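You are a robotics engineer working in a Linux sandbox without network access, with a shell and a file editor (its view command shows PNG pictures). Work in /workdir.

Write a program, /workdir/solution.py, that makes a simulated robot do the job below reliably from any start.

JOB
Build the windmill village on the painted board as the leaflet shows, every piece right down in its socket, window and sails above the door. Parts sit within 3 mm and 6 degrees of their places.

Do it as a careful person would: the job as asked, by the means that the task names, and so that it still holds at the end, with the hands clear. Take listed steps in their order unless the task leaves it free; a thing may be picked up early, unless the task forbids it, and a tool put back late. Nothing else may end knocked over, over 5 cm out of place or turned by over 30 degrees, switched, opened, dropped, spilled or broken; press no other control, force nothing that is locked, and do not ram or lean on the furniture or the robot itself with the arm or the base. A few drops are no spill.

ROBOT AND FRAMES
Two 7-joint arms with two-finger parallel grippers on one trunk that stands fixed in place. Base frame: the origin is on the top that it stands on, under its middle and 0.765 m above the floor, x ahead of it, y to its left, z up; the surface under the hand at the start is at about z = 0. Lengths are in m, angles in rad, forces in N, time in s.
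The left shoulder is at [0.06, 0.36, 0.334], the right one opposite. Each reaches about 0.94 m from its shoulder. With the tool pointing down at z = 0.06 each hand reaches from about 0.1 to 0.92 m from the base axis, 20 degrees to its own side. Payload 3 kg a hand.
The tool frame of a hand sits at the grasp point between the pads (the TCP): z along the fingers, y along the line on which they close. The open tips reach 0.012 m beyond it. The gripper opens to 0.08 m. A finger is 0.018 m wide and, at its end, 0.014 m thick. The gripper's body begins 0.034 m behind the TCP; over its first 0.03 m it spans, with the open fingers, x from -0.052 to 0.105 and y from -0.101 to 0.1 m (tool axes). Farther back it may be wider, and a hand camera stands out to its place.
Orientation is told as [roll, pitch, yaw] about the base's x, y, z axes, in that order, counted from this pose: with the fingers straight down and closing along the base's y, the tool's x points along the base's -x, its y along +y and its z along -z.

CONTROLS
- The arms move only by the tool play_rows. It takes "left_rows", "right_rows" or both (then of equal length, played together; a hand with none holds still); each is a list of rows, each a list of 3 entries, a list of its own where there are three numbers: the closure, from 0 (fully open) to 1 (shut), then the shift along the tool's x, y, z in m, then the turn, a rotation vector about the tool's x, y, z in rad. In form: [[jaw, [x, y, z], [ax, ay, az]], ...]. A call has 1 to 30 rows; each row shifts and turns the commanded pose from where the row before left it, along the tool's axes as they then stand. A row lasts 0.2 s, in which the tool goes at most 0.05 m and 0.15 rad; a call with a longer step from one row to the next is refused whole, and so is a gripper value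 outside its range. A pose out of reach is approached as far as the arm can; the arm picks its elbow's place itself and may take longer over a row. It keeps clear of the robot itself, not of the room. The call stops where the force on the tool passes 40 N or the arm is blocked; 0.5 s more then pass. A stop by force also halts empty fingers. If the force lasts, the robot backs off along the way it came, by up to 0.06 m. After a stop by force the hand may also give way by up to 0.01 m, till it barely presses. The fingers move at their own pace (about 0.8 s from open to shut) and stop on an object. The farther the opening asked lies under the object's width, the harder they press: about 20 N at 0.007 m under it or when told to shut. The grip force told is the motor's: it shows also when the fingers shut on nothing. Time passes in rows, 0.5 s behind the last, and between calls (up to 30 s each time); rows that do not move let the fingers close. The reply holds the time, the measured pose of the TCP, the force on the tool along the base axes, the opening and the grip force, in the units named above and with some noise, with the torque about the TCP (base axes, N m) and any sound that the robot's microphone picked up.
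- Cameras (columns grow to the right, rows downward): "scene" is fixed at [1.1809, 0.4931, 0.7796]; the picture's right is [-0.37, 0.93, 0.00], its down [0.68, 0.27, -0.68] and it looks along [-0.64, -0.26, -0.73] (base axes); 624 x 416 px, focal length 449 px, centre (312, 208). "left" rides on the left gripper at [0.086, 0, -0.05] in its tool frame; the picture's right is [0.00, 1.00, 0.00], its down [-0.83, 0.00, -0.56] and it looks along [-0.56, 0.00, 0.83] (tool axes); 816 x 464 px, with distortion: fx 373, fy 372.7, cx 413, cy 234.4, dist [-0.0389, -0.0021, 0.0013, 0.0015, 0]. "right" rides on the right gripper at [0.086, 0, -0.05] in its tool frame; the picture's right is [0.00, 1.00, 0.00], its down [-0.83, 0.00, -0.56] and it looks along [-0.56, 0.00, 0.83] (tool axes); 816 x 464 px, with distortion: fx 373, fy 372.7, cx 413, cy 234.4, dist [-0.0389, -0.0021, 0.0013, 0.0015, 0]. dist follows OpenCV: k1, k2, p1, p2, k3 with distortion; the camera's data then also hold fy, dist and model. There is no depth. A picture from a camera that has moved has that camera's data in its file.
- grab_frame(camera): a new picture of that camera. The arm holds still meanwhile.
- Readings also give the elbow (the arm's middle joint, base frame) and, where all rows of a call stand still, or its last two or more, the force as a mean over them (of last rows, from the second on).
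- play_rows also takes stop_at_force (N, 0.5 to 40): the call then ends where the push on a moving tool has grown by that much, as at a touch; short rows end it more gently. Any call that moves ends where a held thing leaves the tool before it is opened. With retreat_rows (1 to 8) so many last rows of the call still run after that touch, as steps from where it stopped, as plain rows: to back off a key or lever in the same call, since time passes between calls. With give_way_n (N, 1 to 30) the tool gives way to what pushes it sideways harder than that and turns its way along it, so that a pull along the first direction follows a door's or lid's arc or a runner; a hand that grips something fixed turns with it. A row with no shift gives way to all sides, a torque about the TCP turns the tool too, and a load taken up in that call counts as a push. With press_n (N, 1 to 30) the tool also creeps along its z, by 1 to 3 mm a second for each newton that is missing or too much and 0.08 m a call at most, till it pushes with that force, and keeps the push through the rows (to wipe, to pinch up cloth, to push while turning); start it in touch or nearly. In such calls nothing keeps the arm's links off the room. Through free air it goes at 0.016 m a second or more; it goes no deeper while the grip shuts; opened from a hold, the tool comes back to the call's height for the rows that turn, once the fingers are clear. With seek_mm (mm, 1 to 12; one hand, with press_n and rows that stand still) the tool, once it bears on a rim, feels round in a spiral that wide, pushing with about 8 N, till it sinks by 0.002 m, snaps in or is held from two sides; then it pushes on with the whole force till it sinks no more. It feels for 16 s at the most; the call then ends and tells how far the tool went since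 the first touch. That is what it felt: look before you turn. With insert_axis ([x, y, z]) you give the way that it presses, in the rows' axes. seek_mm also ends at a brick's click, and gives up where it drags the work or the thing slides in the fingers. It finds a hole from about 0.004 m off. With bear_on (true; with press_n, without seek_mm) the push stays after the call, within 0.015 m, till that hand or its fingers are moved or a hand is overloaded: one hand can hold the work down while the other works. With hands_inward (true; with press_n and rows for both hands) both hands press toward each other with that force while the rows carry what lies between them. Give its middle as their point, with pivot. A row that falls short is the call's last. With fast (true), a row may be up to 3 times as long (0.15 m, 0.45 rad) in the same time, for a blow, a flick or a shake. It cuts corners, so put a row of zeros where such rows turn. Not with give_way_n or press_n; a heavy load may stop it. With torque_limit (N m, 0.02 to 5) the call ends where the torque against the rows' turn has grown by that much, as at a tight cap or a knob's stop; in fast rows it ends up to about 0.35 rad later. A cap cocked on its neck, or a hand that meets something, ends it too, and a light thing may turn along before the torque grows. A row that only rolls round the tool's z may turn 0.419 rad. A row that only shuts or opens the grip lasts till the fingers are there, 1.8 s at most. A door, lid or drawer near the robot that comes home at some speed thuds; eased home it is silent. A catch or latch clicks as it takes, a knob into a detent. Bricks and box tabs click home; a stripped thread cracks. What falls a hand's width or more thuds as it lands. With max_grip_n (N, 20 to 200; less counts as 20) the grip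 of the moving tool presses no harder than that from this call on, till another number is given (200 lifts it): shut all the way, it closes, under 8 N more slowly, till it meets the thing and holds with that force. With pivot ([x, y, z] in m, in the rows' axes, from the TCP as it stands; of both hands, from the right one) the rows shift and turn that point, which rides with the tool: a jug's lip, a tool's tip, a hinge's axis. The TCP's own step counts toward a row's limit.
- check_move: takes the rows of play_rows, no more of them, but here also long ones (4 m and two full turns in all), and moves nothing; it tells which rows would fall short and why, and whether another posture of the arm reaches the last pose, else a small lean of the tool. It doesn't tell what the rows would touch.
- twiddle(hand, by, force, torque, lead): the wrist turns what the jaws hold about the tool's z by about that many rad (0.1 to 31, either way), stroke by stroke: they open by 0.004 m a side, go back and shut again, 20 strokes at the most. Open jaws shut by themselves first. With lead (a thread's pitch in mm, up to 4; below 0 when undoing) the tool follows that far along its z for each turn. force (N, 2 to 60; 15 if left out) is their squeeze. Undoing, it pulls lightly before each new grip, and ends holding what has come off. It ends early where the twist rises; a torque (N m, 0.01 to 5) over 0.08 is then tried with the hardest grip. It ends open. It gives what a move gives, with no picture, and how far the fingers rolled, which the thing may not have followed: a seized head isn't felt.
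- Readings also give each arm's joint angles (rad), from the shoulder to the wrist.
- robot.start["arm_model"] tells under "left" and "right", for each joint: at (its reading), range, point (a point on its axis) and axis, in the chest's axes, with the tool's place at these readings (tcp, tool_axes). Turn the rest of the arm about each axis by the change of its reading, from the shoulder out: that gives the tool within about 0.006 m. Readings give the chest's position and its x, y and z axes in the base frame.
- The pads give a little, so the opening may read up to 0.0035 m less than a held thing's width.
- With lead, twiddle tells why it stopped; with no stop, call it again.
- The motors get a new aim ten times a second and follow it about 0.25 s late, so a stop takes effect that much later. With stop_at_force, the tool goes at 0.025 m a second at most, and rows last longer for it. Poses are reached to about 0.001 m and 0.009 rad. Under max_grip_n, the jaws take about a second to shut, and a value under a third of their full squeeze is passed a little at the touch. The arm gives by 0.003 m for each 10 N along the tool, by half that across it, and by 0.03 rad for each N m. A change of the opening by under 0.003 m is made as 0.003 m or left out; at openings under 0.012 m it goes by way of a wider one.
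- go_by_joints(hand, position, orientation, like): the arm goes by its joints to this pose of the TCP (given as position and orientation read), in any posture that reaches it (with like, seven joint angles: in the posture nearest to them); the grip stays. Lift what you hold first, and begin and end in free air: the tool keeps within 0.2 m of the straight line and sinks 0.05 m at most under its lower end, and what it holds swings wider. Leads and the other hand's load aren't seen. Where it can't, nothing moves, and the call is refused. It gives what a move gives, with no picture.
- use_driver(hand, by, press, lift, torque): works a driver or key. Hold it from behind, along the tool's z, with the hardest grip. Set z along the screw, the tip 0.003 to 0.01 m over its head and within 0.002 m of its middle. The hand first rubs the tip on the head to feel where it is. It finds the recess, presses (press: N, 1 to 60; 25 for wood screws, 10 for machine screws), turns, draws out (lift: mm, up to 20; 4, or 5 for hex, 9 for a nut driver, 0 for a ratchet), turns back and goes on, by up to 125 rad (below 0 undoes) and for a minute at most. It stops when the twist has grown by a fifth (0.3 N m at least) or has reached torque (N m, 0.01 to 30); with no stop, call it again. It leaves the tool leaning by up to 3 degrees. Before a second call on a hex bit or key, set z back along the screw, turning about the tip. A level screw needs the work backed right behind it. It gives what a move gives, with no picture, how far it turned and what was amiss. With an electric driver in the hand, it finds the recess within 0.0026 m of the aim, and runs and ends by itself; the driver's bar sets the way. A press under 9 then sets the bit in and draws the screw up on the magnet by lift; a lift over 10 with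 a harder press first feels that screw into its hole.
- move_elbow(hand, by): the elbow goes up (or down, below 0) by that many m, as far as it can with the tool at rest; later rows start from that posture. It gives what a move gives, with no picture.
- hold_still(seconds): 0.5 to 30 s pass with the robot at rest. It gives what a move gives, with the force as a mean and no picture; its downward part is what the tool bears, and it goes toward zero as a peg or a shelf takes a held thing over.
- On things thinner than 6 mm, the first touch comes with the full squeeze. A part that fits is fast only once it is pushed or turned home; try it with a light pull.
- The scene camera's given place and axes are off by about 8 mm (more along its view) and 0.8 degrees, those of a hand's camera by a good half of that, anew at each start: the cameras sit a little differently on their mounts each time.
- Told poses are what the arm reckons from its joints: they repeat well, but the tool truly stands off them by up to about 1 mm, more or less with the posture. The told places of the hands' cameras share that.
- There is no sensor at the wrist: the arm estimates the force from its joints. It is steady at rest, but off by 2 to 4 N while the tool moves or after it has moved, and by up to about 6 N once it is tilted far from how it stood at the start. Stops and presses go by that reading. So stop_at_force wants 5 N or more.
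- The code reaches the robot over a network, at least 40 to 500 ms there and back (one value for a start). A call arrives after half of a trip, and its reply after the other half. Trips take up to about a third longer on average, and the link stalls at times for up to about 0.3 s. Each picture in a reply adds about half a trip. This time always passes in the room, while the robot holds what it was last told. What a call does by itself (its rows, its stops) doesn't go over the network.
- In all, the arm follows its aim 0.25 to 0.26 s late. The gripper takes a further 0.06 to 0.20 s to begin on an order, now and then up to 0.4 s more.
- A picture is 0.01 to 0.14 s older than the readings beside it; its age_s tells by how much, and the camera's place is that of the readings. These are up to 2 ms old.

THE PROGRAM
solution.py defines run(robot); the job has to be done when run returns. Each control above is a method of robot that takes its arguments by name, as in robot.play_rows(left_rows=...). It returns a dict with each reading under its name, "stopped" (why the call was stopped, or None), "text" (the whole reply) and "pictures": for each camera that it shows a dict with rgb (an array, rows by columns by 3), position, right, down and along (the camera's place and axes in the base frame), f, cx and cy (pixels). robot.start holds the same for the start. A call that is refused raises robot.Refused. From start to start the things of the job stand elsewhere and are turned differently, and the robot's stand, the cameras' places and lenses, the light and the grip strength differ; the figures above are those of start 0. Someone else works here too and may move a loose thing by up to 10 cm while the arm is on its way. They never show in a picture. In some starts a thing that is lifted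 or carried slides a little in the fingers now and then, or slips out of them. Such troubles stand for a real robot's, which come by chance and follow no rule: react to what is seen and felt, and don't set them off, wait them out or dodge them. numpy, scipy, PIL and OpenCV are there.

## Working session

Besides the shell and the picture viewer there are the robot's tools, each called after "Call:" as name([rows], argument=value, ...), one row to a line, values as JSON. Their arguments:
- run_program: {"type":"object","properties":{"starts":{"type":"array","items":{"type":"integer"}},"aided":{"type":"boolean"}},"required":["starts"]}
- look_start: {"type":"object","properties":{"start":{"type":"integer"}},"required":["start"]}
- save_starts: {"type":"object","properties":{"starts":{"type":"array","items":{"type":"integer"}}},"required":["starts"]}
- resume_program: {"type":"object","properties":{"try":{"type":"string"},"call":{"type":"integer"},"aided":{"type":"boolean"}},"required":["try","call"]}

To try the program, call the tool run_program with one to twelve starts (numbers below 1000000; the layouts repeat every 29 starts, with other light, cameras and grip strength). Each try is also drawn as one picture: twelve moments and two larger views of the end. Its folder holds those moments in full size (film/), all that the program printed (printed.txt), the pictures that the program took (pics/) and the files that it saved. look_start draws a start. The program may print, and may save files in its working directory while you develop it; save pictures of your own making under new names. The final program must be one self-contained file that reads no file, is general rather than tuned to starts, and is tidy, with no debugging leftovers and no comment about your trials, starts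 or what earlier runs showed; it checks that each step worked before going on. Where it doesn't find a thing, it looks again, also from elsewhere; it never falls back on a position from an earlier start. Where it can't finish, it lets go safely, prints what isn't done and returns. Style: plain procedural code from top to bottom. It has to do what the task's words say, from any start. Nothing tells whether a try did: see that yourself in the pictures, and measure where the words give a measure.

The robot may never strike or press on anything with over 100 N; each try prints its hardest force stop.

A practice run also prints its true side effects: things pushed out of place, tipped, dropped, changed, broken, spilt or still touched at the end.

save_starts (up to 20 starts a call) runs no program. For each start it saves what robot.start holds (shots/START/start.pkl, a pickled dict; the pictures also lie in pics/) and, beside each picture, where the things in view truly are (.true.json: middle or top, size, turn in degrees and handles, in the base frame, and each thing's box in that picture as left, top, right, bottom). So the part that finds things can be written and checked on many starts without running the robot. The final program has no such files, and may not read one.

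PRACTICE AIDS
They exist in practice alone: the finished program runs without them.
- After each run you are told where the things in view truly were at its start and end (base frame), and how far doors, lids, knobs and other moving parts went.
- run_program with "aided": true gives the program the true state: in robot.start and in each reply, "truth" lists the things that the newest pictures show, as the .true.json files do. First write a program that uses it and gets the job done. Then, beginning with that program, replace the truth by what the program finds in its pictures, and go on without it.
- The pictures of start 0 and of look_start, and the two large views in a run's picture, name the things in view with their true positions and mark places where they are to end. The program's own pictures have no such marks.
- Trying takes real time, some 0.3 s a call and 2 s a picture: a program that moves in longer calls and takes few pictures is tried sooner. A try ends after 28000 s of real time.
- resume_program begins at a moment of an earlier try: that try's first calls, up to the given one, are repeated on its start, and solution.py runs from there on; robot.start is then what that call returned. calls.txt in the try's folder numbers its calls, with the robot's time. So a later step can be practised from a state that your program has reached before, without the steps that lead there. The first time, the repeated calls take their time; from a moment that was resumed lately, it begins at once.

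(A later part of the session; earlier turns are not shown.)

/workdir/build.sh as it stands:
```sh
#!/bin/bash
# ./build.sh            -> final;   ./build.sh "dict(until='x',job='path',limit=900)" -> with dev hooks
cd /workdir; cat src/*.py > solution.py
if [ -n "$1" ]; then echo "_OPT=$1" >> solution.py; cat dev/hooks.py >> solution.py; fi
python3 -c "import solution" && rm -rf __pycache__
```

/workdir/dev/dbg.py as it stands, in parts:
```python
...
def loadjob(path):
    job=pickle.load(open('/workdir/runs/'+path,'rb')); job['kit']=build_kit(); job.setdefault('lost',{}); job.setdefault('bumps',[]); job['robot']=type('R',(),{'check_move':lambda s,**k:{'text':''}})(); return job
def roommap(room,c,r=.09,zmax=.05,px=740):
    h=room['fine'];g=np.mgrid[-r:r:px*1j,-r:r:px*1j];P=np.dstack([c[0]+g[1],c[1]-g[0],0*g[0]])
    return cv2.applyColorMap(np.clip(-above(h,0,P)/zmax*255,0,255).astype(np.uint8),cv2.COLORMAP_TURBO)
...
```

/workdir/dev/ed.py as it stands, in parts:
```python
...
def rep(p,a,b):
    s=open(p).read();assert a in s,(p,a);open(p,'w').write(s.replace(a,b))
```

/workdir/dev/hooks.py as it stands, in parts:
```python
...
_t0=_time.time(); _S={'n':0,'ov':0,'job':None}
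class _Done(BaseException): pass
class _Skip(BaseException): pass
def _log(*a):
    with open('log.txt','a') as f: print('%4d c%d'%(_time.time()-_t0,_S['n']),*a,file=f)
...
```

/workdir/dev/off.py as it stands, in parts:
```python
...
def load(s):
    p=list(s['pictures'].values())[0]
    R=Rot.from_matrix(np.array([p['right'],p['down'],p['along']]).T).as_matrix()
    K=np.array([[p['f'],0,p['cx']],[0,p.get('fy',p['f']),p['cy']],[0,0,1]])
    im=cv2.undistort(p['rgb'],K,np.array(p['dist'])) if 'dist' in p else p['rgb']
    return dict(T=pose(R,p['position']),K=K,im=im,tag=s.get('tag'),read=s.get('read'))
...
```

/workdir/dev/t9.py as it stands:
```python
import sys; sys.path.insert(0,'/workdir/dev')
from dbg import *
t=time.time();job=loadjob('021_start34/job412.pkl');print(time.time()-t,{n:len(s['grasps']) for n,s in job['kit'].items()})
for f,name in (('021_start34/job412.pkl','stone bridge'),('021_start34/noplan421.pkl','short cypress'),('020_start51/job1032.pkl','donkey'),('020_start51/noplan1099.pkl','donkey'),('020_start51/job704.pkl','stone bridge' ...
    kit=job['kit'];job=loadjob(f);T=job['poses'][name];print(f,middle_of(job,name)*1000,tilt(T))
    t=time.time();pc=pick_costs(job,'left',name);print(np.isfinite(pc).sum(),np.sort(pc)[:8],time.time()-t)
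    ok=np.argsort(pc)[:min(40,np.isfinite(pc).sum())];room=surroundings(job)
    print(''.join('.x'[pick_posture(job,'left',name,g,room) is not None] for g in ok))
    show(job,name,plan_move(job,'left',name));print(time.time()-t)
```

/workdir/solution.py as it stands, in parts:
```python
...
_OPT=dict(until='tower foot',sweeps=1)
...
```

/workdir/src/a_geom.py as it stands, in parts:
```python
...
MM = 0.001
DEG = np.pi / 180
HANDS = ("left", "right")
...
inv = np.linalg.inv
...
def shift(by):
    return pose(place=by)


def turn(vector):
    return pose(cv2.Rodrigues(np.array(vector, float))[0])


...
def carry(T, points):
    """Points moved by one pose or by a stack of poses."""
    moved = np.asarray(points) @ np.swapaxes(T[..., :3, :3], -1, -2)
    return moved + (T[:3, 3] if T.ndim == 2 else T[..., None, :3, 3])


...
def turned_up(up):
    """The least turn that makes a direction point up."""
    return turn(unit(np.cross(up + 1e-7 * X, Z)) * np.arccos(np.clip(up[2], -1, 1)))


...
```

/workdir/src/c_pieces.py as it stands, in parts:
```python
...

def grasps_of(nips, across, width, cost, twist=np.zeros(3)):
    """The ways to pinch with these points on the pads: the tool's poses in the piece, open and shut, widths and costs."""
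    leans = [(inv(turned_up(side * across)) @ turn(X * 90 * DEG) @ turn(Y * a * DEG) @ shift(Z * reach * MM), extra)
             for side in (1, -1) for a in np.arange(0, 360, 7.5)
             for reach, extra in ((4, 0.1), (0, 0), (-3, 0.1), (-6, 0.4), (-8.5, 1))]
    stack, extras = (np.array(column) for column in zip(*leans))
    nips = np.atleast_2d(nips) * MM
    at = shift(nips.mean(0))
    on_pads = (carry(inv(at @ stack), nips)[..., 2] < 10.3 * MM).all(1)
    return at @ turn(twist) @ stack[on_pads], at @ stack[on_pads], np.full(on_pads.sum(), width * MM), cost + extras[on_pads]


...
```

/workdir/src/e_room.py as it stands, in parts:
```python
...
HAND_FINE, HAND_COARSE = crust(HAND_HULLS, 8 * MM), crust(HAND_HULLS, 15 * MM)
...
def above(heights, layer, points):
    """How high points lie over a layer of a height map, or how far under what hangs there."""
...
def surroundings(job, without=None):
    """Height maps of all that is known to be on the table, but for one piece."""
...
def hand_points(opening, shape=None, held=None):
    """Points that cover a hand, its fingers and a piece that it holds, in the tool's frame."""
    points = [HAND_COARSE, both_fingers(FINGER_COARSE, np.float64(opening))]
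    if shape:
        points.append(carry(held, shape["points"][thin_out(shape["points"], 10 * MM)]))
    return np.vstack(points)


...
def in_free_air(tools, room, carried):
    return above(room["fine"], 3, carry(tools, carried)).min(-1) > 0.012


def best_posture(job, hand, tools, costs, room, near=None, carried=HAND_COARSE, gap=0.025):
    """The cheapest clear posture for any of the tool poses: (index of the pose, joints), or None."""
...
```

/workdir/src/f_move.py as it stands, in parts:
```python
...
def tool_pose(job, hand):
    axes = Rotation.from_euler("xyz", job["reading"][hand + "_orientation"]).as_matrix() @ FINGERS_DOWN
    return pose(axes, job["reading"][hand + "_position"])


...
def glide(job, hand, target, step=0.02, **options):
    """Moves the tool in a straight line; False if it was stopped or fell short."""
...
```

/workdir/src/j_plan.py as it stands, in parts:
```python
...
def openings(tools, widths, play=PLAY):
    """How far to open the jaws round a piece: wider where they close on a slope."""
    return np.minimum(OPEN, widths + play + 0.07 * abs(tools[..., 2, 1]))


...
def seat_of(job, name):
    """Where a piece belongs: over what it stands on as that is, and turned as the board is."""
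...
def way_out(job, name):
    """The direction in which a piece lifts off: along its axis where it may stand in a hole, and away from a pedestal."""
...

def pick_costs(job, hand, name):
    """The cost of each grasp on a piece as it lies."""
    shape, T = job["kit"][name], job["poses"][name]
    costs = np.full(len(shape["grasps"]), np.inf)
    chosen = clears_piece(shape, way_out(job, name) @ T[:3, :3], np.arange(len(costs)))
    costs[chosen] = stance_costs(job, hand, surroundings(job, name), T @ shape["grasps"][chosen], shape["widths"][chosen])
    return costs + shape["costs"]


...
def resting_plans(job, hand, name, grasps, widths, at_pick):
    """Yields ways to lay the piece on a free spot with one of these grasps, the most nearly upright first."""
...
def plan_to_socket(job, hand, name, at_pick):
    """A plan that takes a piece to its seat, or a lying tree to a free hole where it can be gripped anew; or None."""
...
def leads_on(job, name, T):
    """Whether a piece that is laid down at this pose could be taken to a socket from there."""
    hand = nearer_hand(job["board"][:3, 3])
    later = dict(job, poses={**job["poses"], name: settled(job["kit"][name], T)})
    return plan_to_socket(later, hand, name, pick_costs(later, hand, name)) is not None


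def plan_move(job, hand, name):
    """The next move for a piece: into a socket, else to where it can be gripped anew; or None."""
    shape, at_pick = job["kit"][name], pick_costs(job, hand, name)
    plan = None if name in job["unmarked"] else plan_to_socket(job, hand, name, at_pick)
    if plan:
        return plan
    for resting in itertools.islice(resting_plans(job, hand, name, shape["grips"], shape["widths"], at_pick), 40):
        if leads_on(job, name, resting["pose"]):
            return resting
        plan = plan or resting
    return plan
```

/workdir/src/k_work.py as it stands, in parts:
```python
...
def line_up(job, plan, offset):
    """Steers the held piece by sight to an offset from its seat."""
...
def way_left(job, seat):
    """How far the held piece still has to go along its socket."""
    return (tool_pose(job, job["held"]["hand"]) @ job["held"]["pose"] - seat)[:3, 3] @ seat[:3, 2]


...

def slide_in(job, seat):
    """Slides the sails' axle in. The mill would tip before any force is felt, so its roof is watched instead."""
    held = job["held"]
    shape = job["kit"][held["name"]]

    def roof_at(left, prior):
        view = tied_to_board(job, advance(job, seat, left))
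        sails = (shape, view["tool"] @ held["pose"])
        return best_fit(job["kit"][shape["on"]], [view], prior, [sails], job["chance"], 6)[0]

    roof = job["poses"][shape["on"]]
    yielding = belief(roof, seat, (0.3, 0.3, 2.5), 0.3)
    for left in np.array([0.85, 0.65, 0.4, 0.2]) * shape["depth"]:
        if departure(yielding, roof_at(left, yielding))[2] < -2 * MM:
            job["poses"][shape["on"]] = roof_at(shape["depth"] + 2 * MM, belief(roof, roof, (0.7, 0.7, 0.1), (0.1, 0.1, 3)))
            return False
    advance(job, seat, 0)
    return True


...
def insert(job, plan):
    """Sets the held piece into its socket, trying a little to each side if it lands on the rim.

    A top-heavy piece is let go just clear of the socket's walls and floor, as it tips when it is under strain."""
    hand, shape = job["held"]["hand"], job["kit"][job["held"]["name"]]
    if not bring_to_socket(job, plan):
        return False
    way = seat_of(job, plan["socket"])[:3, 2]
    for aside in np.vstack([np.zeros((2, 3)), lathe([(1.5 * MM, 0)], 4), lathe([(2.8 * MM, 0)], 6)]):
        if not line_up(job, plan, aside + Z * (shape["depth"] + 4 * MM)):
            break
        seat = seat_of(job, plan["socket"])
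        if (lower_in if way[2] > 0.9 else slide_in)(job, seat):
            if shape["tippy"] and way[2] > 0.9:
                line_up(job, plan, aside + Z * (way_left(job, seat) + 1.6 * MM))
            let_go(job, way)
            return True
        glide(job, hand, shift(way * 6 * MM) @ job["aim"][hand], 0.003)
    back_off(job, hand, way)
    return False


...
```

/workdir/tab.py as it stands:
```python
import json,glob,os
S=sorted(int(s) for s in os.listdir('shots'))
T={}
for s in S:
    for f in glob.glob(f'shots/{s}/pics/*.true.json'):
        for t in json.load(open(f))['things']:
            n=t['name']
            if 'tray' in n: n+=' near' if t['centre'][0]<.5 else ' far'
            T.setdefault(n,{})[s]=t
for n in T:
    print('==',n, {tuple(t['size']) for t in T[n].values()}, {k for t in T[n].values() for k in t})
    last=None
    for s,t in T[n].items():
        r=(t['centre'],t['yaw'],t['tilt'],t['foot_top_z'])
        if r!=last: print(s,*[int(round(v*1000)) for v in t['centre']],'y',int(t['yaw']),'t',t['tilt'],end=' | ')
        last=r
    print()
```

```bash
cd /workdir && cat src/i_find.py
```

```text
# ---------------------------------------------------------------- finding the pieces in coloured points

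def attitudes(shape):
    """Directions in a piece that may point up, the likely ones first, leaving out those that look alike."""
    kept = []
    spins = turns(2, np.linspace(0, 2 * np.pi, ROUND if shape["mark"] else shape["alike"], endpoint=False))
    for k, up in enumerate([Z] + [comes_to_rest(shape, up) for up in sphere(30)] + list(sphere(150))):
        if all((spins @ up @ other).max() < np.cos((12 if k <= 30 else 22) * DEG) for other in kept):
            kept.append(up)
    return kept


def top_skin(shape, T):
    """Samples of what shows of a piece from above, and points just outside its plan, in the piece's frame."""
    points = carry(T, shape["points"])
    order = np.argsort(-points[:, 2])
    top = order[thin_out(points[order] * (1, 1, 0), 3 * MM)]
    beside = (points[top, None] + lathe([(7 * MM, 0)], 8)).reshape(-1, 3)
    beside = beside[cKDTree(points[top, :2]).query(beside[:, :2])[0] > 6.5 * MM]
    return at_most(top, 70), carry(inv(T), at_most(beside, 30))


def plan_of(cloud):
    """A cloud as seen from above: in each cell its top's colour and the span of the tops round about."""
    corner = cloud[:, :2].min(0) - 0.02
    cloud = cloud[np.argsort(cloud[:, 2])]
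    cells = ((cloud[:, :2] - corner) / (2 * MM)).astype(int)
    grid = np.full((*(cells.max(0) + 10), 4), -1, np.float32)
    grid[tuple(cells.T)] = cloud[:, 2:]
    around = np.ones((3, 3), np.uint8)
    return {"corner": corner, "high": cv2.dilate(grid[..., 0], around), "colour": np.maximum(grid[..., 1:], 0),
            "low": cv2.erode(np.where(grid[..., 0] > -1, grid[..., 0], np.float32(1)), around)}


def plan_match(plan, paints, paint, points, beside):
    """For stacks of samples on a piece and beside it, how well the plan bears them out."""
    def cells(places):
        found = ((places[..., :2] - plan["corner"]) * (0.5 / MM)).astype(np.int32)
        return tuple(np.clip(found[..., k], 0, plan["high"].shape[k] - 1) for k in (0, 1))

    at, z = cells(points), points[..., 2]
    off = np.maximum(z - plan["high"][at], plan["low"][at] - z)
    fits = np.clip(1.1 - off / (7 * MM), -0.5, 1)
    fits = np.where(plan["high"][at] > -1, np.minimum(fits, fits * (0.25 + 0.75 * paints[(*at, paint)])), 0.25)
    at = cells(beside)
    goes_on = (plan["low"][at] > np.maximum(beside[..., 2] - 5 * MM, 21 * MM)) * (0.3 + 0.7 * paints[at].max(-1))
    return fits.mean(-1) - 0.7 * goes_on.mean(-1)


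def candidates(shape, cloud, plan, chance):
    """The poses at which a piece best explains a part of the cloud, with their scores."""
    palette, paint = np.unique(shape["colours"], axis=0, return_inverse=True)
    paints = np.dstack([cv2.dilate(likeness(plan["colour"], colour) ** 0.5, np.ones((2, 2))) for colour in palette])
    raised = cloud[cloud[:, 2] > 14 * MM]
    raised = raised[thin_out(raised[:, :3], 4 * MM)]
    suits = likeness(raised[:, None, 3:], palette) > 0.1
    spins = turns(2, np.arange(0, 2 * np.pi, 10 * MM / shape["radius"]))
    found = []
    for up in attitudes(shape):
        lying = turned_up(up)
        top, beside = top_skin(shape, lying)
        samples = np.vstack([shape["points"][top], beside])
        heights = shape["points"][top] @ up - (shape["hull"] @ up).min()

        def match(poses):
            return plan_match(plan, paints, paint[top], *np.split(carry(poses, samples), [len(top)], axis=1))

        poses = []
        for k in at_most(np.argsort(-heights)[2:len(top) // 2], 3):
            floor = raised[:, 2] - heights[k]
            anchors = at_most(raised[suits[:, paint[top[k]]] & (floor > -5 * MM) & (floor < 23 * MM), :3], 300)
            stack = np.tile(np.eye(4), (len(anchors), len(spins), 1, 1))
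            stack[..., :3, :3] = spins @ lying[:3, :3]
            stack[..., :3, 3] = anchors[:, None] - stack[..., :3, :3] @ samples[k]
            poses.append(stack.reshape(-1, 4, 4))
        poses = np.vstack(poses)
        scores = match(poses)
        for _ in range(3):
            if not len(scores) or scores.max() < 0.25:
                break
            T = poses[scores.argmax()]
            scores[norm(carry(poses, shape["middle"][None])[:, 0] - carry(T, shape["middle"]), axis=1) < 0.02] = -1
            for spread in (1, 0.6, 0.3):
                nudges = np.tile(np.eye(4), (80, 1, 1))
                nudges[1:, :3, :3] = Rotation.from_rotvec(chance.normal(0, spread * 3 * MM / shape["radius"], (79, 3))).as_matrix()
                nudges[1:, :3, 3] = chance.normal(0, spread * 2 * MM, (79, 3))
                tries = T @ shift(shape["middle"]) @ nudges @ shift(-shape["middle"])
                T = tries[match(tries).argmax()]
            found.append((match(T[None])[0], T))
    return found


def face_mark(shape, T, views, others=()):
    """Spins a round piece till its door, window or axle block lies on that colour: (pose, how clearly)."""
    spun = [T @ turn(Z * a * DEG) for a in range(0, 360, 6)]
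    matches = np.array([colour_match(shape, each, views, others, shape["mark"]) for each in spun])
    scores = matches[:, 0] * matches[:, 1] / (matches[:, 1] + 8)
    return spun[scores.argmax()], scores.max()


def likelihood(shape, T):
    """A bonus for a pose in which the piece would stay, and a penalty for one under the table."""
    up = T[2, :3]
    sunk = max(0, -carry(T, shape["hull"])[:, 2].min() - 2 * MM) / (10 * MM)
    return 0.2 * (up[2] > np.cos(12 * DEG)) + 0.1 * (up @ comes_to_rest(shape, up) > np.cos(12 * DEG)) - sunk


def judge(shape, T, views):
    """Fits a guess to the views: (score, pose)."""
    T, edges = fit_edges(shape, T, views, loose_belief(shape, T, 3, 8), reaches=(7, 4, 3))
    if shape["mark"]:
        T = face_mark(shape, T, views)[0]
        T, edges = fit_edges(shape, T, views, loose_belief(shape, T, 2, 4), reaches=(3,))
    return 1.5 * edges + 0.5 * colour_match(shape, T, views)[0] + likelihood(shape, T), T


def views_on(scans, point):
    """Of each nearby scan the view that shows a point best, and further views where these are few."""
    ranked = []
    for views, _ in scans:
        showing = [view for view in views if in_sight(view, point + sphere(6) * 0.015, []).all()]
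        showing.sort(key=lambda view: -unit(point - view["pose"][:3, 3]) @ view["pose"][:3, 2])
        ranked += [(norm(point - view["pose"][:3, 3]) + 0.3 * k, view) for k, view in enumerate(showing)]
    return [view for _, view in sorted(ranked, key=lambda entry: entry[0])[:4]]


def same_pose(shape, T, other):
    return T[:3, 2] @ other[:3, 2] > 0.9 and shape["tree"].query(carry(inv(T) @ other, shape["points"][:60]))[0].max() < 6 * MM


def squared_up(shape, T):
    """The pose turned upright or onto a flat, if it is nearly so."""
    for up in (Z, comes_to_rest(shape, T[2, :3])):
        if up @ T[2, :3] > np.cos(15 * DEG):
            middle = carry(T, shape["middle"])
            return shift(middle) @ turned_up(T[:3, :3] @ up) @ shift(-middle) @ T
    return T


def on_board(job, points):
    local = carry(inv(job["board"]), points)
    return (abs(local[:, :2]) < BOARD_HALF * MM + 7 * MM).all(1) & (abs(local[:, 2] + 3 * MM) < 9 * MM)


def on_piece(shape, T, points, distance):
    return np.isfinite(shape["tree"].query(carry(inv(T), points), distance_upper_bound=distance)[0])


def on_pieces(job, points, distance):
    near = np.zeros(len(points), bool)
    for name, T in job["poses"].items():
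        near |= on_piece(job["kit"][name], T, points, distance)
    return near


def recognise(job, scans, names):
    """Finds these pieces in the scans, the surest first, and notes their poses."""
    cloud = np.vstack([points for _, points in scans])
    plan = plan_of(cloud)
    cloud = cloud[~on_board(job, cloud[:, :3]) & ~on_pieces(job, cloud[:, :3], 7 * MM)]
    guesses = []
    for name in names:
        shape, tried = job["kit"][name], []
        found = candidates(shape, cloud, plan, job["chance"])
        for score, T in sorted(found, key=lambda entry: -entry[0] - likelihood(shape, entry[1])):
            T = squared_up(shape, T)
            if len(tried) < 8 and not any(same_pose(shape, T, other) for other in tried):
                tried.append(T)
                fit, T = judge(shape, T, views_on(scans, carry(T, shape["middle"])))
                doubts = sum(same_pose(shape, T, other) for other in job["refuted"][name])
                guesses.append((score + fit - 0.3 * doubts, name, T))
    for score, name, T in sorted(guesses, key=lambda entry: -entry[0]):
        skin = carry(T, job["kit"][name]["points"][:200])
        if score > 1.8 and name not in job["poses"] and on_pieces(job, skin, 5 * MM).mean() < 0.15:
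            job["poses"][name] = T
            job["lost"].pop(name, None)


def note_clutter(job, scans):
    """Keeps the heights of all else that the scans show, in place of what was known there."""
    cloud = np.vstack([points for _, points in scans])
    cloud = cloud[~on_board(job, cloud[:, :3])]
    bare = cloud[cloud[:, 2] < 3 * MM, 3:]
    if len(bare):
        cloud[(likeness(cloud[:, 3:], np.median(bare, axis=0)) > 0.45) & (cloud[:, 2] < 25 * MM), 2] = 0
    for name, T in job["poses"].items():
        shape = job["kit"][name]
        in_holder = T[2, 2] > 0.95 and shape["tippy"]
        near = on_piece(shape, T, cloud[:, :3], 10 * MM) & (cloud[:, 2] > 30 * MM * in_holder)
        cloud[near, 2] = np.minimum(cloud[near, 2], min(10 * MM, carry(T, shape["hull"])[:, 2].min()))
    tops = relief(cloud[:, :3], 2 * MM, (0,), floor=-1)
    heights = cv2.morphologyEx(cv2.medianBlur(tops["layers"][0][..., 0].copy(), 5), cv2.MORPH_OPEN, np.ones((3, 3), np.uint8))
    cells = np.argwhere(heights > -1)
    kept = job["clutter"]
    for views, _ in scans:
        kept = kept[~in_sight(views[0], kept, []) | (norm(kept - views[0]["pose"][:3, 3], axis=1) > 0.4)]
    job["clutter"] = np.vstack([kept, np.c_[tops["corner"] + (cells + 0.5) * tops["cell"], heights[tuple(cells.T)]]])


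def lose(job, name, T):
    """Notes that a piece may no longer be at that pose."""
    job["poses"].pop(name, None)
    job["lost"][name] = T


def survey(job, spots):
    """Scans the table at these spots and finds anew what lies loose there."""
    scans = []
    for spot in sorted(spots, key=lambda spot: nearer_hand(spot) != job["working"]):
        hand = nearer_hand(spot)
        if 0.1 < reach_to(hand, spot) < 0.95 and make_ready(job, hand):
            scans.append(scan(job, hand, spot))
    scans = [found for found in scans if found and len(found[1])]
    if scans:
        for name, T in list(job["poses"].items()):
            if name not in job["seated"] and norm(spots[:, :2] - T[:2, 3], axis=1).min() < 0.13:
                lose(job, name, T)
        recognise(job, scans, [name for name in job["kit"] if name not in job["poses"]])
        note_clutter(job, scans)


def survey_round(job, place):
    survey(job, place * (1, 1, 0) + lathe([(0.06, 0)], 3))


def search(job, name):
    """Looks for a piece where it was last seen, then round the board, then farther out."""
    if name in job["lost"]:
        survey_round(job, carry(job["lost"][name], job["kit"][name]["middle"]))
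    for xs, ys in (((-0.26, 0, 0.27), (-0.22, -0.1, 0.03)), ((-0.42, -0.21, 0, 0.21, 0.42), (-0.32, -0.12, 0.08))):
        if name not in job["poses"]:
            survey(job, carry(job["board"], box(xs, ys, (0,))))
    return name in job["poses"]
```

```bash
cd /workdir && cat > dev/t11.py <<'E'
import sys; sys.path.insert(0,'/workdir/dev')
from dbg import *
name='donkey';hand='left'
job=loadjob('020_start51/job1032.pkl'); sh=job['kit'][name];T=job['poses'][name]
pc=pick_costs(job,hand,name);print(np.isfinite(pc).sum(),np.sort(pc)[:8]);room=surroundings(job);way=way_out(job,name);print(way)
for g in np.argsort(pc)[:min(10,np.isfinite(pc).sum())]:
    tool=T@sh['grasps'][g];carried=hand_points(openings(tool,sh['widths'][g]))
    there = best_posture(job, hand, tool[None], [0], room, gap=0.012)
    backed = np.array([shift(way * min(d, 0.05) + Z * max(0, d - 0.05)) @ tool for d in np.arange(0.03, 0.26, 0.01)])
    hover = backed[in_free_air(shift(-5 * MM * Z) @ backed, room, carried)][:1]
    found = there and best_posture(job, hand, hover, [0], room, there[1], gap=0.012)
    print(sh['widths'][g],tool[:3,2],there is not None,above(room["fine"], 1, carry(backed[:3], HAND_COARSE)).min(),(hover[0]-tool)[:3,3],found and abs(found[1]-there[1]).max())
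cv2.imwrite('/workdir/v/a.png',roommap(room,T[:3,3],.12,.08,600))
E
python3 dev/t11.py
```

```text
4 [ 8.05  9.07 18.71 21.41   inf   inf   inf   inf]
[0.51 0.26 0.82]
0.049 [-0.37 -0.08 -0.93] False 0.059181970820996035 [0.02 0.01 0.03] None
0.049 [-0.37 -0.08 -0.93] False 0.058396888326073024 [0.02 0.01 0.03] None
0.049 [-0.37 -0.08 -0.93] False 0.05640089628677088 [0.03 0.01 0.04] None
0.049 [-0.48 -0.09 -0.87] True 0.04527140247384221 [0.02 0.01 0.03] 4.0389193858889865
```

```bash
cd /workdir && ls shots/22/pics shots/51/pics 2>/dev/null; python3 tab.py | cut -c1-220 | head -40
```

```text
shots/22/pics:
000_left.json
000_left.png
000_left.true.json
000_right.json
000_right.png
000_right.true.json
000_scene.json
000_scene.png
000_scene.true.json
== painted village board {(0.25, 0.19, 0.019)} {'size', 'box', 'yaw', 'name', 'tilt', 'centre', 'foot_top_z'}
0 549 183 10 y 180 t 0 | 1 549 183 10 y -180 t 0 | 3 549 183 10 y 180 t 0 | 6 554 202 10 y -179 t 0 | 7 592 -151 10 y 92 t 0 | 8 556 203 10 y 180 t 0 | 9 549 183 10 y -180 t 0 | 11 549 183 10 y 180 t 0 | 12 550 200 10 y 
== mill tower foot {(0.058, 0.068, 0.06)} {'size', 'box', 'yaw', 'name', 'tilt', 'centre', 'foot_top_z'}
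0 751 413 38 y -145 t 0 | 1 756 405 38 y -146 t 0 | 2 769 417 38 y -24 t 0 | 3 631 403 30 y -59 t 0 | 4 637 407 30 y -141 t 0 | 5 756 404 38 y -146 t 0 | 6 765 411 38 y -146 t 0 | 7 706 -347 38 y 2 t 0 | 8 660 437 30 y 1
== mill tower top {(0.055, 0.055, 0.05)} {'size', 'box', 'yaw', 'name', 'tilt', 'centre', 'foot_top_z'}
0 858 391 33 y 109 t 0 | 1 864 401 33 y 129 t 0 | 2 633 372 25 y 49 t 0 | 3 875 410 33 y 126 t 0 | 4 873 355 33 y -61 t 0 | 5 874 430 33 y -137 t 0 | 6 873 408 33 y 129 t 0 | 7 811 -417 33 y 106 t 0 | 8 864 401 33 y 129 
== well roof {(0.058, 0.03, 0.071)} {'size', 'box', 'yaw', 'name', 'tilt', 'centre', 'foot_top_z'}
0 849 201 28 y -55 t 94 | 1 871 200 27 y 145 t 100 | 2 864 433 23 y -4 t 90 | 3 879 269 39 y -69 t 152 | 4 834 187 27 y 13 t 87 | 5 641 359 36 y -112 t 0 | 6 616 373 36 y -167 t 0 | 7 668 -416 39 y 90 t 152 | 8 654 342 3
== mill roof {(0.057, 0.064, 0.052)} {'size', 'box', 'yaw', 'name', 'tilt', 'centre', 'foot_top_z'}
0 757 299 34 y -5 t 0 | 1 754 305 34 y -121 t 0 | 2 767 293 34 y 133 t 0 | 3 772 375 34 y -145 t 0 | 4 748 290 34 y -90 t 0 | 5 732 276 34 y 157 t 0 | 6 843 298 34 y -179 t 0 | 7 862 -218 26 y -156 t 0 | 8 765 367 34 y -
== sail cross {(0.134, 0.134, 0.044)} {'size', 'box', 'yaw', 'name', 'tilt', 'centre', 'foot_top_z'}
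0 262 318 30 y -16 t 0 | 1 343 304 30 y -89 t 0 | 2 304 335 30 y 177 t 0 | 3 317 326 30 y 179 t 0 | 4 301 331 30 y 177 t 0 | 5 317 326 30 y 179 t 0 | 6 283 324 30 y -177 t 0 | 7 718 257 22 y 90 t 0 | 8 307 327 30 y 179 t
== tall cypress {(0.027, 0.026, 0.125)} {'size', 'box', 'yaw', 'name', 'tilt', 'centre', 'foot_top_z'}
0 350 208 71 y 179 t 0 | 2 332 215 71 y 177 t 0 | 3 350 208 71 y 179 t 0 | 4 330 212 71 y 177 t 0 | 5 350 208 71 y 179 t 0 | 6 333 212 71 y 176 t 0 | 7 610 50 71 y 90 t 0 | 8 341 209 71 y 179 t 0 | 9 350 208 71 y 179 t 0
== stone well {(0.034, 0.034, 0.032)} {'size', 'box', 'yaw', 'name', 'tilt', 'centre', 'foot_top_z'}
0 632 340 16 y 175 t 0 | 1 846 281 24 y -60 t 0 | 2 873 363 24 y -9 t 0 | 3 749 298 24 y 56 t 0 | 4 838 273 24 y 140 t 0 | 5 839 298 24 y 84 t 0 | 6 652 433 16 y -32 t 0 | 7 707 -431 24 y -137 t 0 | 8 849 323 24 y -61 t 
== stone bridge {(0.06, 0.024, 0.031)} {'size', 'box', 'yaw', 'name', 'tilt', 'centre', 'foot_top_z'}
0 205 470 20 y 46 t 10 | 1 244 473 20 y -125 t 10 | 2 214 424 24 y -90 t 0 | 3 213 363 24 y 101 t 0 | 4 191 308 24 y 55 t 0 | 5 154 431 20 y 172 t 10 | 6 181 392 24 y 79 t 0 | 7 866 166 20 y 151 t 10 | 8 194 268 24 y -97
== little olive tree {(0.05, 0.05, 0.067)} {'size', 'box', 'yaw', 'name', 'tilt', 'centre', 'foot_top_z'}
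0 365 124 34 y 153 t 0 | 1 198 182 42 y 178 t 0 | 2 244 161 34 y -6 t 0 | 3 220 127 34 y -176 t 0 | 4 272 203 42 y -167 t 0 | 5 281 164 34 y -54 t 0 | 6 301 117 34 y 122 t 0 | 7 533 118 34 y 52 t 0 | 8 229 113 34 y -154 
== clay donkey {(0.052, 0.023, 0.058)} {'size', 'box', 'yaw', 'name', 'tilt', 'centre', 'foot_top_z'}
0 340 437 37 y 164 t 0 | 1 186 365 37 y -92 t 0 | 2 332 445 37 y 162 t 0 | 3 340 437 37 y 164 t 0 | 4 327 441 37 y 162 t 0 | 5 214 311 37 y -80 t 0 | 6 361 441 37 y 123 t 0 | 7 657 143 37 y 140 t 0 | 8 183 341 37 y -69 t
== short cypress {(0.027, 0.026, 0.085)} {'size', 'box', 'yaw', 'name', 'tilt', 'centre', 'foot_top_z'}
0 861 300 20 y -61 t 95 | 1 670 364 13 y 60 t 87 | 2 868 221 51 y 180 t 0 | 3 811 294 20 y -43 t 95 | 4 752 415 20 y 63 t 95 | 5 838 186 20 y 41 t 94 | 6 860 223 51 y 179 t 0 | 7 773 -265 12 y 67 t 95 | 8 870 259 20 y 37
== windmill leaflet {(0.42, 0.193, 0.265)} {'size', 'box', 'yaw', 'name', 'tilt', 'centre', 'foot_top_z'}
0 522 -73 133 y 168 t 0 | 1 527 -73 133 y 172 t 0 | 2 552 -51 133 y 179 t 0 | 3 553 -73 133 y -180 t 0 | 4 547 -82 133 y -172 t 0 | 5 549 -63 133 y -176 t 0 | 6 540 -73 133 y 180 t 0 | 7 351 -137 133 y 87 t 0 | 8 525 -56
== flower bunch {(0.321, 0.229, 0.497)} {'size', 'box', 'yaw', 'name', 'tilt', 'centre', 'foot_top_z'}
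0 926 -19 254 y 90 t 0 | 7 381 -526 254 y 0 t 0 | 8 926 -19 254 y 90 t 0 | 20 381 -526 254 y 0 t 0 | 21 926 -19 254 y 90 t 0 | 
== village piece tray near {(0.24, 0.3, 0.028)} {'size', 'box', 'yaw', 'name', 'tilt', 'centre', 'foot_top_z'}
0 282 319 14 y 179 t 0 | 2 269 329 14 y 177 t 0 | 3 282 319 14 y 179 t 0 | 4 266 325 14 y 177 t 0 | 5 282 319 14 y 179 t 0 | 6 272 327 14 y 176 t 0 | 8 272 319 14 y 179 t 0 | 9 282 319 14 y 179 t 0 | 16 281 325 14 y 180 
== village piece tray far {(0.24, 0.3, 0.028), (0.24, 0.3, 0.024)} {'size', 'box', 'yaw', 'name', 'tilt', 'centre', 'foot_top_z'}
0 818 316 12 y 180 t 0 | 7 720 120 14 y 90 t 0 | 12 835 319 12 y 177 t 0 | 20 719 118 14 y 89 t 0 | 26 822 307 12 y 179 t 0 | 
== flower jug {(0.179, 0.133, 0.201)} {'size', 'box', 'handles', 'yaw', 'name', 'tilt', 'centre', 'foot_top_z'}
1 946 -1 101 y 40 t 0 | 7 399 -546 101 y -50 t 0 | 8 946 -1 101 y 40 t 0 | 20 399 -546 101 y -50 t 0 | 23 946 -1 101 y 40 t 0 | 
```

```bash
cd /workdir && python3 - <<'E'
import cv2,numpy as np,json
im=cv2.imread('shots/22/pics/000_scene.png')
t=[x for x in json.load(open('shots/22/pics/000_scene.true.json'))['things'] if 'donkey' in x['name']][0]
print(t)
l,tp,r,b=t['box'];c=((l+r)//2,(tp+b)//2)
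crop=cv2.resize(im[max(0,c[1]-45):c[1]+45,c[0]-60:c[0]+60],None,fx=6,fy=6,interpolation=cv2.INTER_CUBIC)
a=cv2.imread('v/a.png');a=cv2.resize(a,(crop.shape[0],crop.shape[0]))
cv2.imwrite('v/a.png',np.hstack([crop,a]))
E
ls runs/020_start51/ov | tail -3; cat src/b_kin.py
```

```text
{'name': 'clay donkey', 'centre': [0.168, 0.415, 0.021], 'size': [0.052, 0.023, 0.058], 'yaw': -85.0, 'tilt': 67, 'foot_top_z': [-0.002, 0.044], 'box': [403, 147, 424, 159]}
1486_0_look_wellroof.jpg
1486_1_look_wellroof.jpg
1486_look_wellroof.pkl
# ---------------------------------------------------------------- the arms' kinematics and bulk

FINGERS_DOWN = np.diag([-1.0, 1.0, -1.0])
SHOULDER = {"left": np.array([0.06, 0.36, 0.334]), "right": np.array([0.06, -0.36, 0.334])}
JOINT_SIGN = {"left": np.array([-1, 1, -1, 1, -1, 1, -1]), "right": np.ones(7)}
JOINT_LOW = np.array([-2.862, -1.727, -2.862, 0.105, -2.862, -0.575, -3.647])
JOINT_HIGH = np.array([2.862, 1.727, 2.862, 3.036, 2.862, 3.124, 2.076])
UPPER_ARM = np.array([0.0825, 0, 0.316])
FOREARM = np.array([-0.0825, 0, 0.384])
WRIST = np.array([-0.088, 0, 0.207])
OPEN = 0.08

# Balls that cover an arm: the joint they ride behind, their place in its frame, their radius.
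ARM_BALLS = np.array([
    (1, 0, 0.065, 0, 0.068), (1, 0, -0.065, 0, 0.068), (0, 0, -0.04, -0.07, 0.065),
    (1, 0, 0.035, 0.08, 0.065), (1, 0, 0, 0.16, 0.062), (2, 0.02, 0.02, 0.25, 0.065),
    (3, 0, 0.05, 0, 0.064), (3, 0, -0.05, 0, 0.064), (3, -0.06, -0.02, 0.06, 0.065),
    (3, -0.0825, 0, 0.14, 0.06), (4, 0, 0.04, -0.17, 0.055), (4, 0, 0.075, -0.09, 0.05),
    (4, 0, 0.07, 0, 0.06), (5, 0, 0, 0, 0.056), (5, -0.088, 0, -0.015, 0.052),
    (5, -0.088, 0, 0.035, 0.047), (5, -0.088, 0, 0.065, 0.047)])


def link_frames(hand, joints):
    """The frames behind the seven joints, the last one at the TCP, for one posture or a stack."""
    q = np.asarray(joints) * JOINT_SIGN[hand]
    frames = np.zeros(q.shape + (4, 4))
    R, p = np.eye(3), SHOULDER[hand]
    for k, axis in enumerate((2, 1, 2, 1, 2, 1, 2)):
        p = p + R @ {3: UPPER_ARM, 4: FOREARM, 6: WRIST}.get(k, np.zeros(3))
        R = R @ turns(axis, q[..., k])
        frames[..., k, :3, :3], frames[..., k, :3, 3], frames[..., k, 3, 3] = R, p, 1
    return frames


def tool_at(hand, joints):
    return link_frames(hand, joints)[..., 6, :, :]


def arm_balls(frames):
    riding = frames[..., ARM_BALLS[:, 0].astype(int), :, :]
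    return np.einsum("...kij,kj->...ki", riding[..., :3, :3], ARM_BALLS[:, 1:4]) + riding[..., :3, 3]


def postures(hand, tools, samples=100):
    """All postures for a stack of tool poses, the last joint sampled: (index of the pose, joints)."""
    rolls = np.linspace(JOINT_LOW[6] + 0.1, JOINT_HIGH[6] - 0.1, samples) * JOINT_SIGN[hand][6]
    index, q7, branch = (g.ravel() for g in np.meshgrid(np.arange(len(tools)), rolls, (1, -1), indexing="ij"))
    R = tools[index, :3, :3] @ turns(2, -q7)
    wrist = tools[index, :3, 3] - SHOULDER[hand] - R @ WRIST
    a, b = norm(UPPER_ARM), norm(FOREARM)
    bend = ((wrist ** 2).sum(1) - a * a - b * b) / (2 * a * b)
    q4 = np.arcsin(UPPER_ARM[0] / a) - np.arcsin(FOREARM[0] / b) + np.arccos(np.clip(bend, -1, 1))
    in_forearm = turns(1, -q4) @ UPPER_ARM + FOREARM
    in_wrist = np.einsum("nij,ni->nj", R, wrist)
    ratio = in_forearm[:, 2] / np.hypot(in_wrist[:, 0], in_wrist[:, 2])
    ok = (abs(bend) < 0.985) & (abs(ratio) < 1)
    index, q7, branch, R, q4, in_forearm, in_wrist, ratio = (
        v[ok] for v in (index, q7, branch, R, q4, in_forearm, in_wrist, ratio))
    q6 = branch * np.arccos(ratio) - np.arctan2(in_wrist[:, 0], in_wrist[:, 2])
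    between = np.einsum("nij,nj->ni", turns(1, q6), in_wrist)
    q5 = np.arctan2(0, in_forearm[:, 0]) - np.arctan2(between[:, 1], between[:, 0])
    R = R @ turns(1, -q6) @ turns(2, -q5) @ turns(1, -q4)
    q1, q3 = np.arctan2(R[:, 1, 2], R[:, 0, 2]), np.arctan2(R[:, 2, 1], -R[:, 2, 0])
    q2 = np.arccos(np.clip(R[:, 2, 2], -1, 1))
    q = np.vstack([np.c_[q1, q2, q3, q4, q5, q6, q7], np.c_[q1 + np.pi, -q2, q3 + np.pi, q4, q5, q6, q7]])
    q[:, :6] = (q[:, :6] + np.pi) % (2 * np.pi) - np.pi
    q *= JOINT_SIGN[hand]
    ok = ((q > JOINT_LOW + 0.04) & (q < JOINT_HIGH - 0.04)).all(1)
    return np.tile(index, 2)[ok], q[ok]


def strain(joints):
    """How awkward postures are: near a joint's end, stretched out, or with the elbow swung aside."""
    room = np.minimum(joints - JOINT_LOW, JOINT_HIGH - joints)
    return (2 * (np.clip(1 - room / 0.35, 0, 1) ** 2).sum(-1) + 4 * np.clip(1.1 - joints[..., 3], 0, 1) ** 2
            + 0.25 * joints[..., 2] ** 2 + 0.1 * joints[..., 4] ** 2 + 0.1 * joints[..., 0] ** 2
            + (np.sin(joints[..., 1]) * np.sin(joints[..., 2])) ** 2 + 3 * np.clip(0.3 - joints[..., 5], 0, 1))
```

View /workdir/v/a.png

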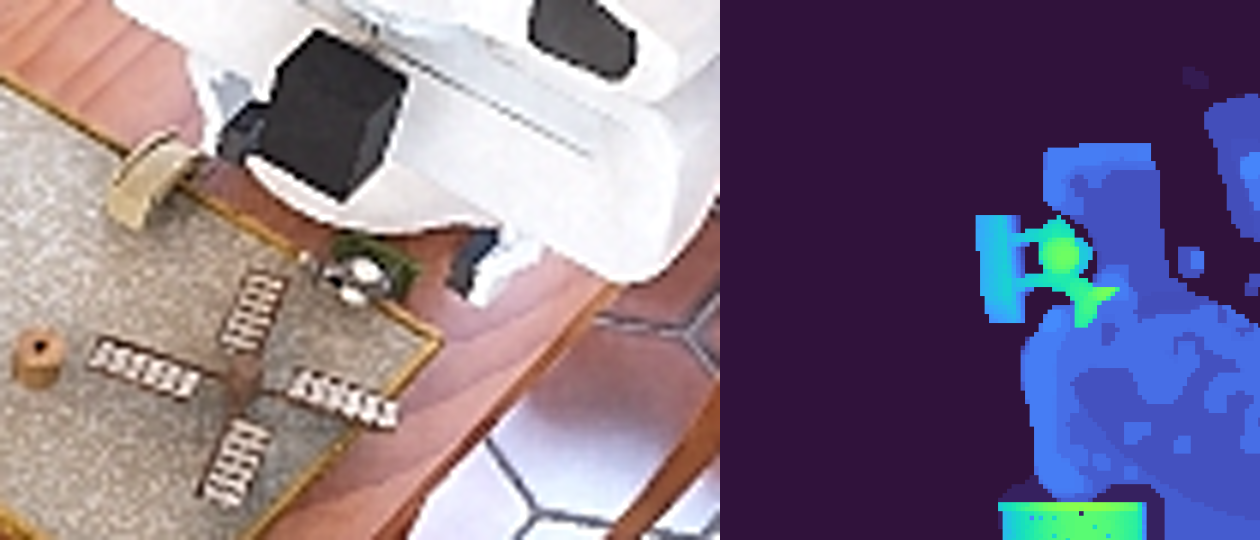

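```bash
cd /workdir && cat > dev/t11.py <<'E'
import sys; sys.path.insert(0,'/workdir/dev')
from dbg import *
name='donkey'
job=loadjob('020_start51/job1032.pkl'); sh=job['kit'][name];T=job['poses'][name]
for hand in HANDS:
  if hand=='right': job['reading']['left_joint angles']=[-1,-0.85, 0, 2.4, 0, 1.6, 0]
  pc=pick_costs(job,hand,name);print(np.isfinite(pc).sum(),np.sort(pc)[:8]);room=surroundings(job);way=way_out(job,name);print(way)
  for g in np.argsort(pc)[:min(10,np.isfinite(pc).sum())]:
    tool=T@sh['grasps'][g];carried=hand_points(openings(tool,sh['widths'][g]))
    there = best_posture(job, hand, tool[None], [0], room, gap=0.012)
    backed = np.array([shift(way * min(d, 0.05) + Z * max(0, d - 0.05)) @ tool for d in np.arange(0.03, 0.26, 0.01)])
    hover = backed[in_free_air(shift(-5 * MM * Z) @ backed, room, carried)][:1]
    found = there and best_posture(job, hand, hover, [0], room, there[1], gap=0.012)
    t2=found and best_posture(job, hand, tool[None], [0], room, found[1], gap=0.012)
    print(sh['widths'][g],tool[:3,2],tool[:3,0],there and there[1],found and found[1],t2 and t2[1])
E
python3 dev/t11.py
```

```text
4 [ 8.05  9.07 18.71 21.41   inf   inf   inf   inf]
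[0.51 0.26 0.82]
0.049 [-0.37 -0.08 -0.93] [ 0.93  0.07 -0.37] None None None
0.049 [-0.37 -0.08 -0.93] [ 0.93  0.07 -0.37] None None None
0.049 [-0.37 -0.08 -0.93] [ 0.93  0.07 -0.37] None None None
0.049 [-0.48 -0.09 -0.87] [ 0.87  0.06 -0.49] [-0.64  0.61  0.43  2.65  2.6  -0.52  0.41] [-2.42  1.42  1.33  2.99 -1.44  1.76 -2.49] [ 0.22  0.66 -0.62  2.65 -2.6  -0.52 -0.87]
0 [inf inf inf inf inf inf inf inf]
[0.51 0.26 0.82]
```

```bash
cd /workdir && cat dev/ed.py && cat > /tmp/e.py <<'E'
import sys; sys.path.insert(0,'/workdir/dev')
from ed import *
rep('j_plan.py','''def pick_costs(job, hand, name):
    """The cost of each grasp on a piece as it lies."""
    shape, T = job["kit"][name], job["poses"][name]
''','''def pick_costs(job, hand, name, slack=0):
    """The cost of each grasp on a piece as it lies, with the things round it taken as lower by a slack."""
    shape, T = job["kit"][name], shift(slack * Z) @ job["poses"][name]
''')
rep('j_plan.py','''    shape, at_pick = job["kit"][name], pick_costs(job, hand, name)
    plan = None if name in job["unmarked"] else plan_to_socket(job, hand, name, at_pick)
    if plan:
        return plan
    for resting in itertools.islice(resting_plans(job, hand, name, shape["grips"], shape["widths"], at_pick), 40):
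        if leads_on(job, name, resting["pose"]):
            return resting
        plan = plan or resting
    return plan
''','''    shape = job["kit"][name]
    for slack in (0, 2.5 * MM):
        at_pick = pick_costs(job, hand, name, slack)
        plan = None if name in job["unmarked"] else plan_to_socket(job, hand, name, at_pick)
        if plan:
            return plan
        for resting in itertools.islice(resting_plans(job, hand, name, shape["grips"], shape["widths"], at_pick), 40):
            if leads_on(job, name, resting["pose"]):
                return resting
            plan = plan or resting
        if plan:
            return plan
    return None
''')
rep('c_pieces.py','''def grasps_of(nips, across, width, cost, twist=np.zeros(3)):
    """The ways to pinch with these points on the pads: the tool's poses in the piece, open and shut, widths and costs."""
    leans = [(inv(turned_up(side * across)) @ turn(X * 90 * DEG) @ turn(Y * a * DEG) @ shift(Z * reach * MM), extra)
             for side in (1, -1) for a in np.arange(0, 360, 7.5)
             for reach, extra in ((4, 0.1), (0, 0), (-3, 0.1), (-6, 0.4), (-8.5, 1))]
    stack, extras = (np.array(column) for column in zip(*leans))
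''','''LEANS = np.array([turn(X * 90 * DEG) @ turn(Y * a * DEG) @ shift(Z * reach * MM)
                  for a in np.arange(0, 360, 7.5) for reach in (4, 0, -3, -6, -8.5)])
LEAN_COSTS = np.resize((0.1, 0, 0.1, 0.4, 1), len(LEANS))


def grasps_of(nips, across, width, cost, twist=np.zeros(3)):
    """The ways to pinch with these points on the pads: the tool's poses in the piece, open and shut, widths and costs."""
    stack, extras = np.vstack([inv(turned_up(side * across)) @ LEANS for side in (1, -1)]), np.tile(LEAN_COSTS, 2)
''')
E
python3 /tmp/e.py && python3 dev/t9.py
```

```text
import os
os.chdir('/workdir/src')
def sub(p,a,b,new):
    s=open(p).read();i=s.index(a);j=s.index(b,i) if b else len(s);open(p,'w').write(s[:i]+new+s[j:])
def rep(p,a,b):
    s=open(p).read();assert a in s,(p,a);open(p,'w').write(s.replace(a,b))
6.754288196563721 {'tower foot': 7624, 'tower top': 11138, 'mill roof': 3806, 'tall cypress': 28385, 'short cypress': 27684, 'olive tree': 10084, 'sail cross': 2972, 'stone well': 11520, 'well roof': 9544, 'stone bridge': 12233, 'donkey': 12326}
021_start34/job412.pkl [153.7  430.84  21.24] 9
39 [ 7.18  8.63  8.98  9.28 12.04 12.54 12.57 12.74] 1.0625741481781006
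....xxx.xxxx..xx...xxxxxxx.xx.xx.x.....
stone bridge -> rest [448.58 423.9 ] t0 w 30 at [-23.6   -1.22  23.65] tilts 43 53
5.293110370635986
021_start34/noplan421.pkl [837.81 187.01  20.07] 94
5 [ 5.64  5.9  13.65 15.54 19.1    inf   inf   inf] 1.4230077266693115
xx.x.
short cypress -> rest [545.1  405.02] t98 w 20 at [ 7.11 -1.91 65.75] tilts 26 22
5.738396644592285
020_start51/job1032.pkl [167.64 415.47  20.99] 67
4 [ 8.05  9.07 18.71 21.41   inf   inf   inf   inf] 0.6624972820281982
....
donkey -> rest [509.61 378.75] t0 w 49 at [ 5.   -2.3  43.54] tilts 44 22
4.14469575881958
020_start51/noplan1099.pkl [143.31 426.2   14.24] 81
0 [inf inf inf inf inf inf inf inf] 0.5044035911560059

donkey NO PLAN
2.186048984527588
020_start51/job704.pkl [176.82 299.11  22.26] 8
228 [2.92 3.1  3.6  3.75 3.75 3.88 3.93 3.95] 1.0300960540771484
xxxxxxxxxxxxxx.x...xxxxx.xx...xx.xx...xx
stone bridge -> rest [549.37 382.01] t0 w 24 at [-19.   0.  20.] tilts 14 22
5.711336612701416
```

```bash
cd /workdir && grep -n "def well_roof" -A14 src/c_models.py && cat > /tmp/e.py <<'E'
import sys; sys.path.insert(0,'/workdir/dev')
from ed import *
rep('k_work.py','''def slide_in(job, seat):''','''def ease_up(job, plan, aside, gap=0.5 * MM):
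    """Lifts the held piece off the socket's floor, lines it up with the walls, and creeps back to just over the floor."""
    hand = job["held"]["hand"]
    floor = tool_pose(job, hand)[2, 3]
    line_up(job, plan, aside + Z * (way_left(job, seat_of(job, plan["socket"])) + 1.6 * MM))
    for _ in range(8):
        if tool_pose(job, hand)[2, 3] > floor + gap:
            glide(job, hand, shift(-0.3 * MM * Z) @ job["aim"][hand])


def slide_in(job, seat):''')
rep('k_work.py','''                line_up(job, plan, aside + Z * (way_left(job, seat) + 1.6 * MM))
            let_go''','''                ease_up(job, plan, aside)
            let_go''')
E
python3 /tmp/e.py && python3 - <<'E'
s=open('/workdir/dev/hooks.py').read()
s=s.replace("class _Done(BaseException): pass","_OPT.update(_OPT.get('per',{}).get(int((_os.getcwd()+'start-1').split('start')[1].split('/')[0] or -1) if 'start' in _os.getcwd() else -1,{}))\nclass _Done(BaseException): pass")
s+='''
if _OPT.get('repeat'):
    _eu=ease_up; _sw=sits_well; _S['rep']=dict(_OPT['repeat'])
    def ease_up(job,plan,aside):
        g=float(np.random.choice(_OPT['gaps'])); h=job['held']['hand']; z=tool_pose(job,h)[2,3]; _eu(job,plan,aside,g*MM); _S['rep'][job['held']['name']]=_S['rep'].get(job['held']['name'],0)-1
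        _log('   gap',g,'got %.2f'%((tool_pose(job,h)[2,3]-z)*1000),'F',job['reading'][h+'_contact_force'])
    def sits_well(job,name): return _sw(job,name) and _S['rep'].get(name,0)<=0
    TRIES=20
'''
open('/workdir/dev/hooks.py','w').write(s)
E
python3 - <<'E'
import os
for d in ('/workdir/runs/024_start34','/workdir'):
    print(int((d+'start-1').split('start')[1].split('/')[0] or -1) if 'start' in d else -1)
E
./build.sh "dict(limit=1500,quiet=2,total=3000,only=['stone well','well roof','stone bridge','donkey'],repeat={'well roof':8},gaps=[-0.3,0.3,0.8,3])"
```

```text
101:def well_roof():
102-    solids = [solid([(x, y, z) for x in (-29, 29) for y, z in ((-15, 55), (15, 55), (15, 60.6), (0, 68.4), (-15, 60.6))], "wood"),
103-              solid(lathe([(2.8, -22), (2.8, 22)], 10)[:, ::-1] + (0, 0, 45), "bark")]
104-    for side in (-1, 1):
105-        leg = np.vstack([box((-3, 3), (-3, 3), (1, 55)), box((-2.2, 2.2), (-2.2, 2.2), (0,))])
106-        tiles = [(x, side * y, z) for x in (-29, 29) for y, z in ((0, 68.4), (0, 71.5), (16, 63.2), (15, 60.6))]
107-        solids += [solid(leg + (25 * side, 0, 0), "wood"), solid(tiles, "tile")]
108-    return solids
109-
110-
111-def stone_bridge():
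112-    xs = (-30, -18, -16, -12, -6, 0, 6, 12, 16, 18, 30)
113-    under = {x: 9 + 11 * np.sqrt(max(0, 1 - (x / 18) ** 2)) for x in xs}
114-    deck = {x: 27 - 9 * (x / 30) ** 2 for x in xs}
115-    solids = []
34
-1
```

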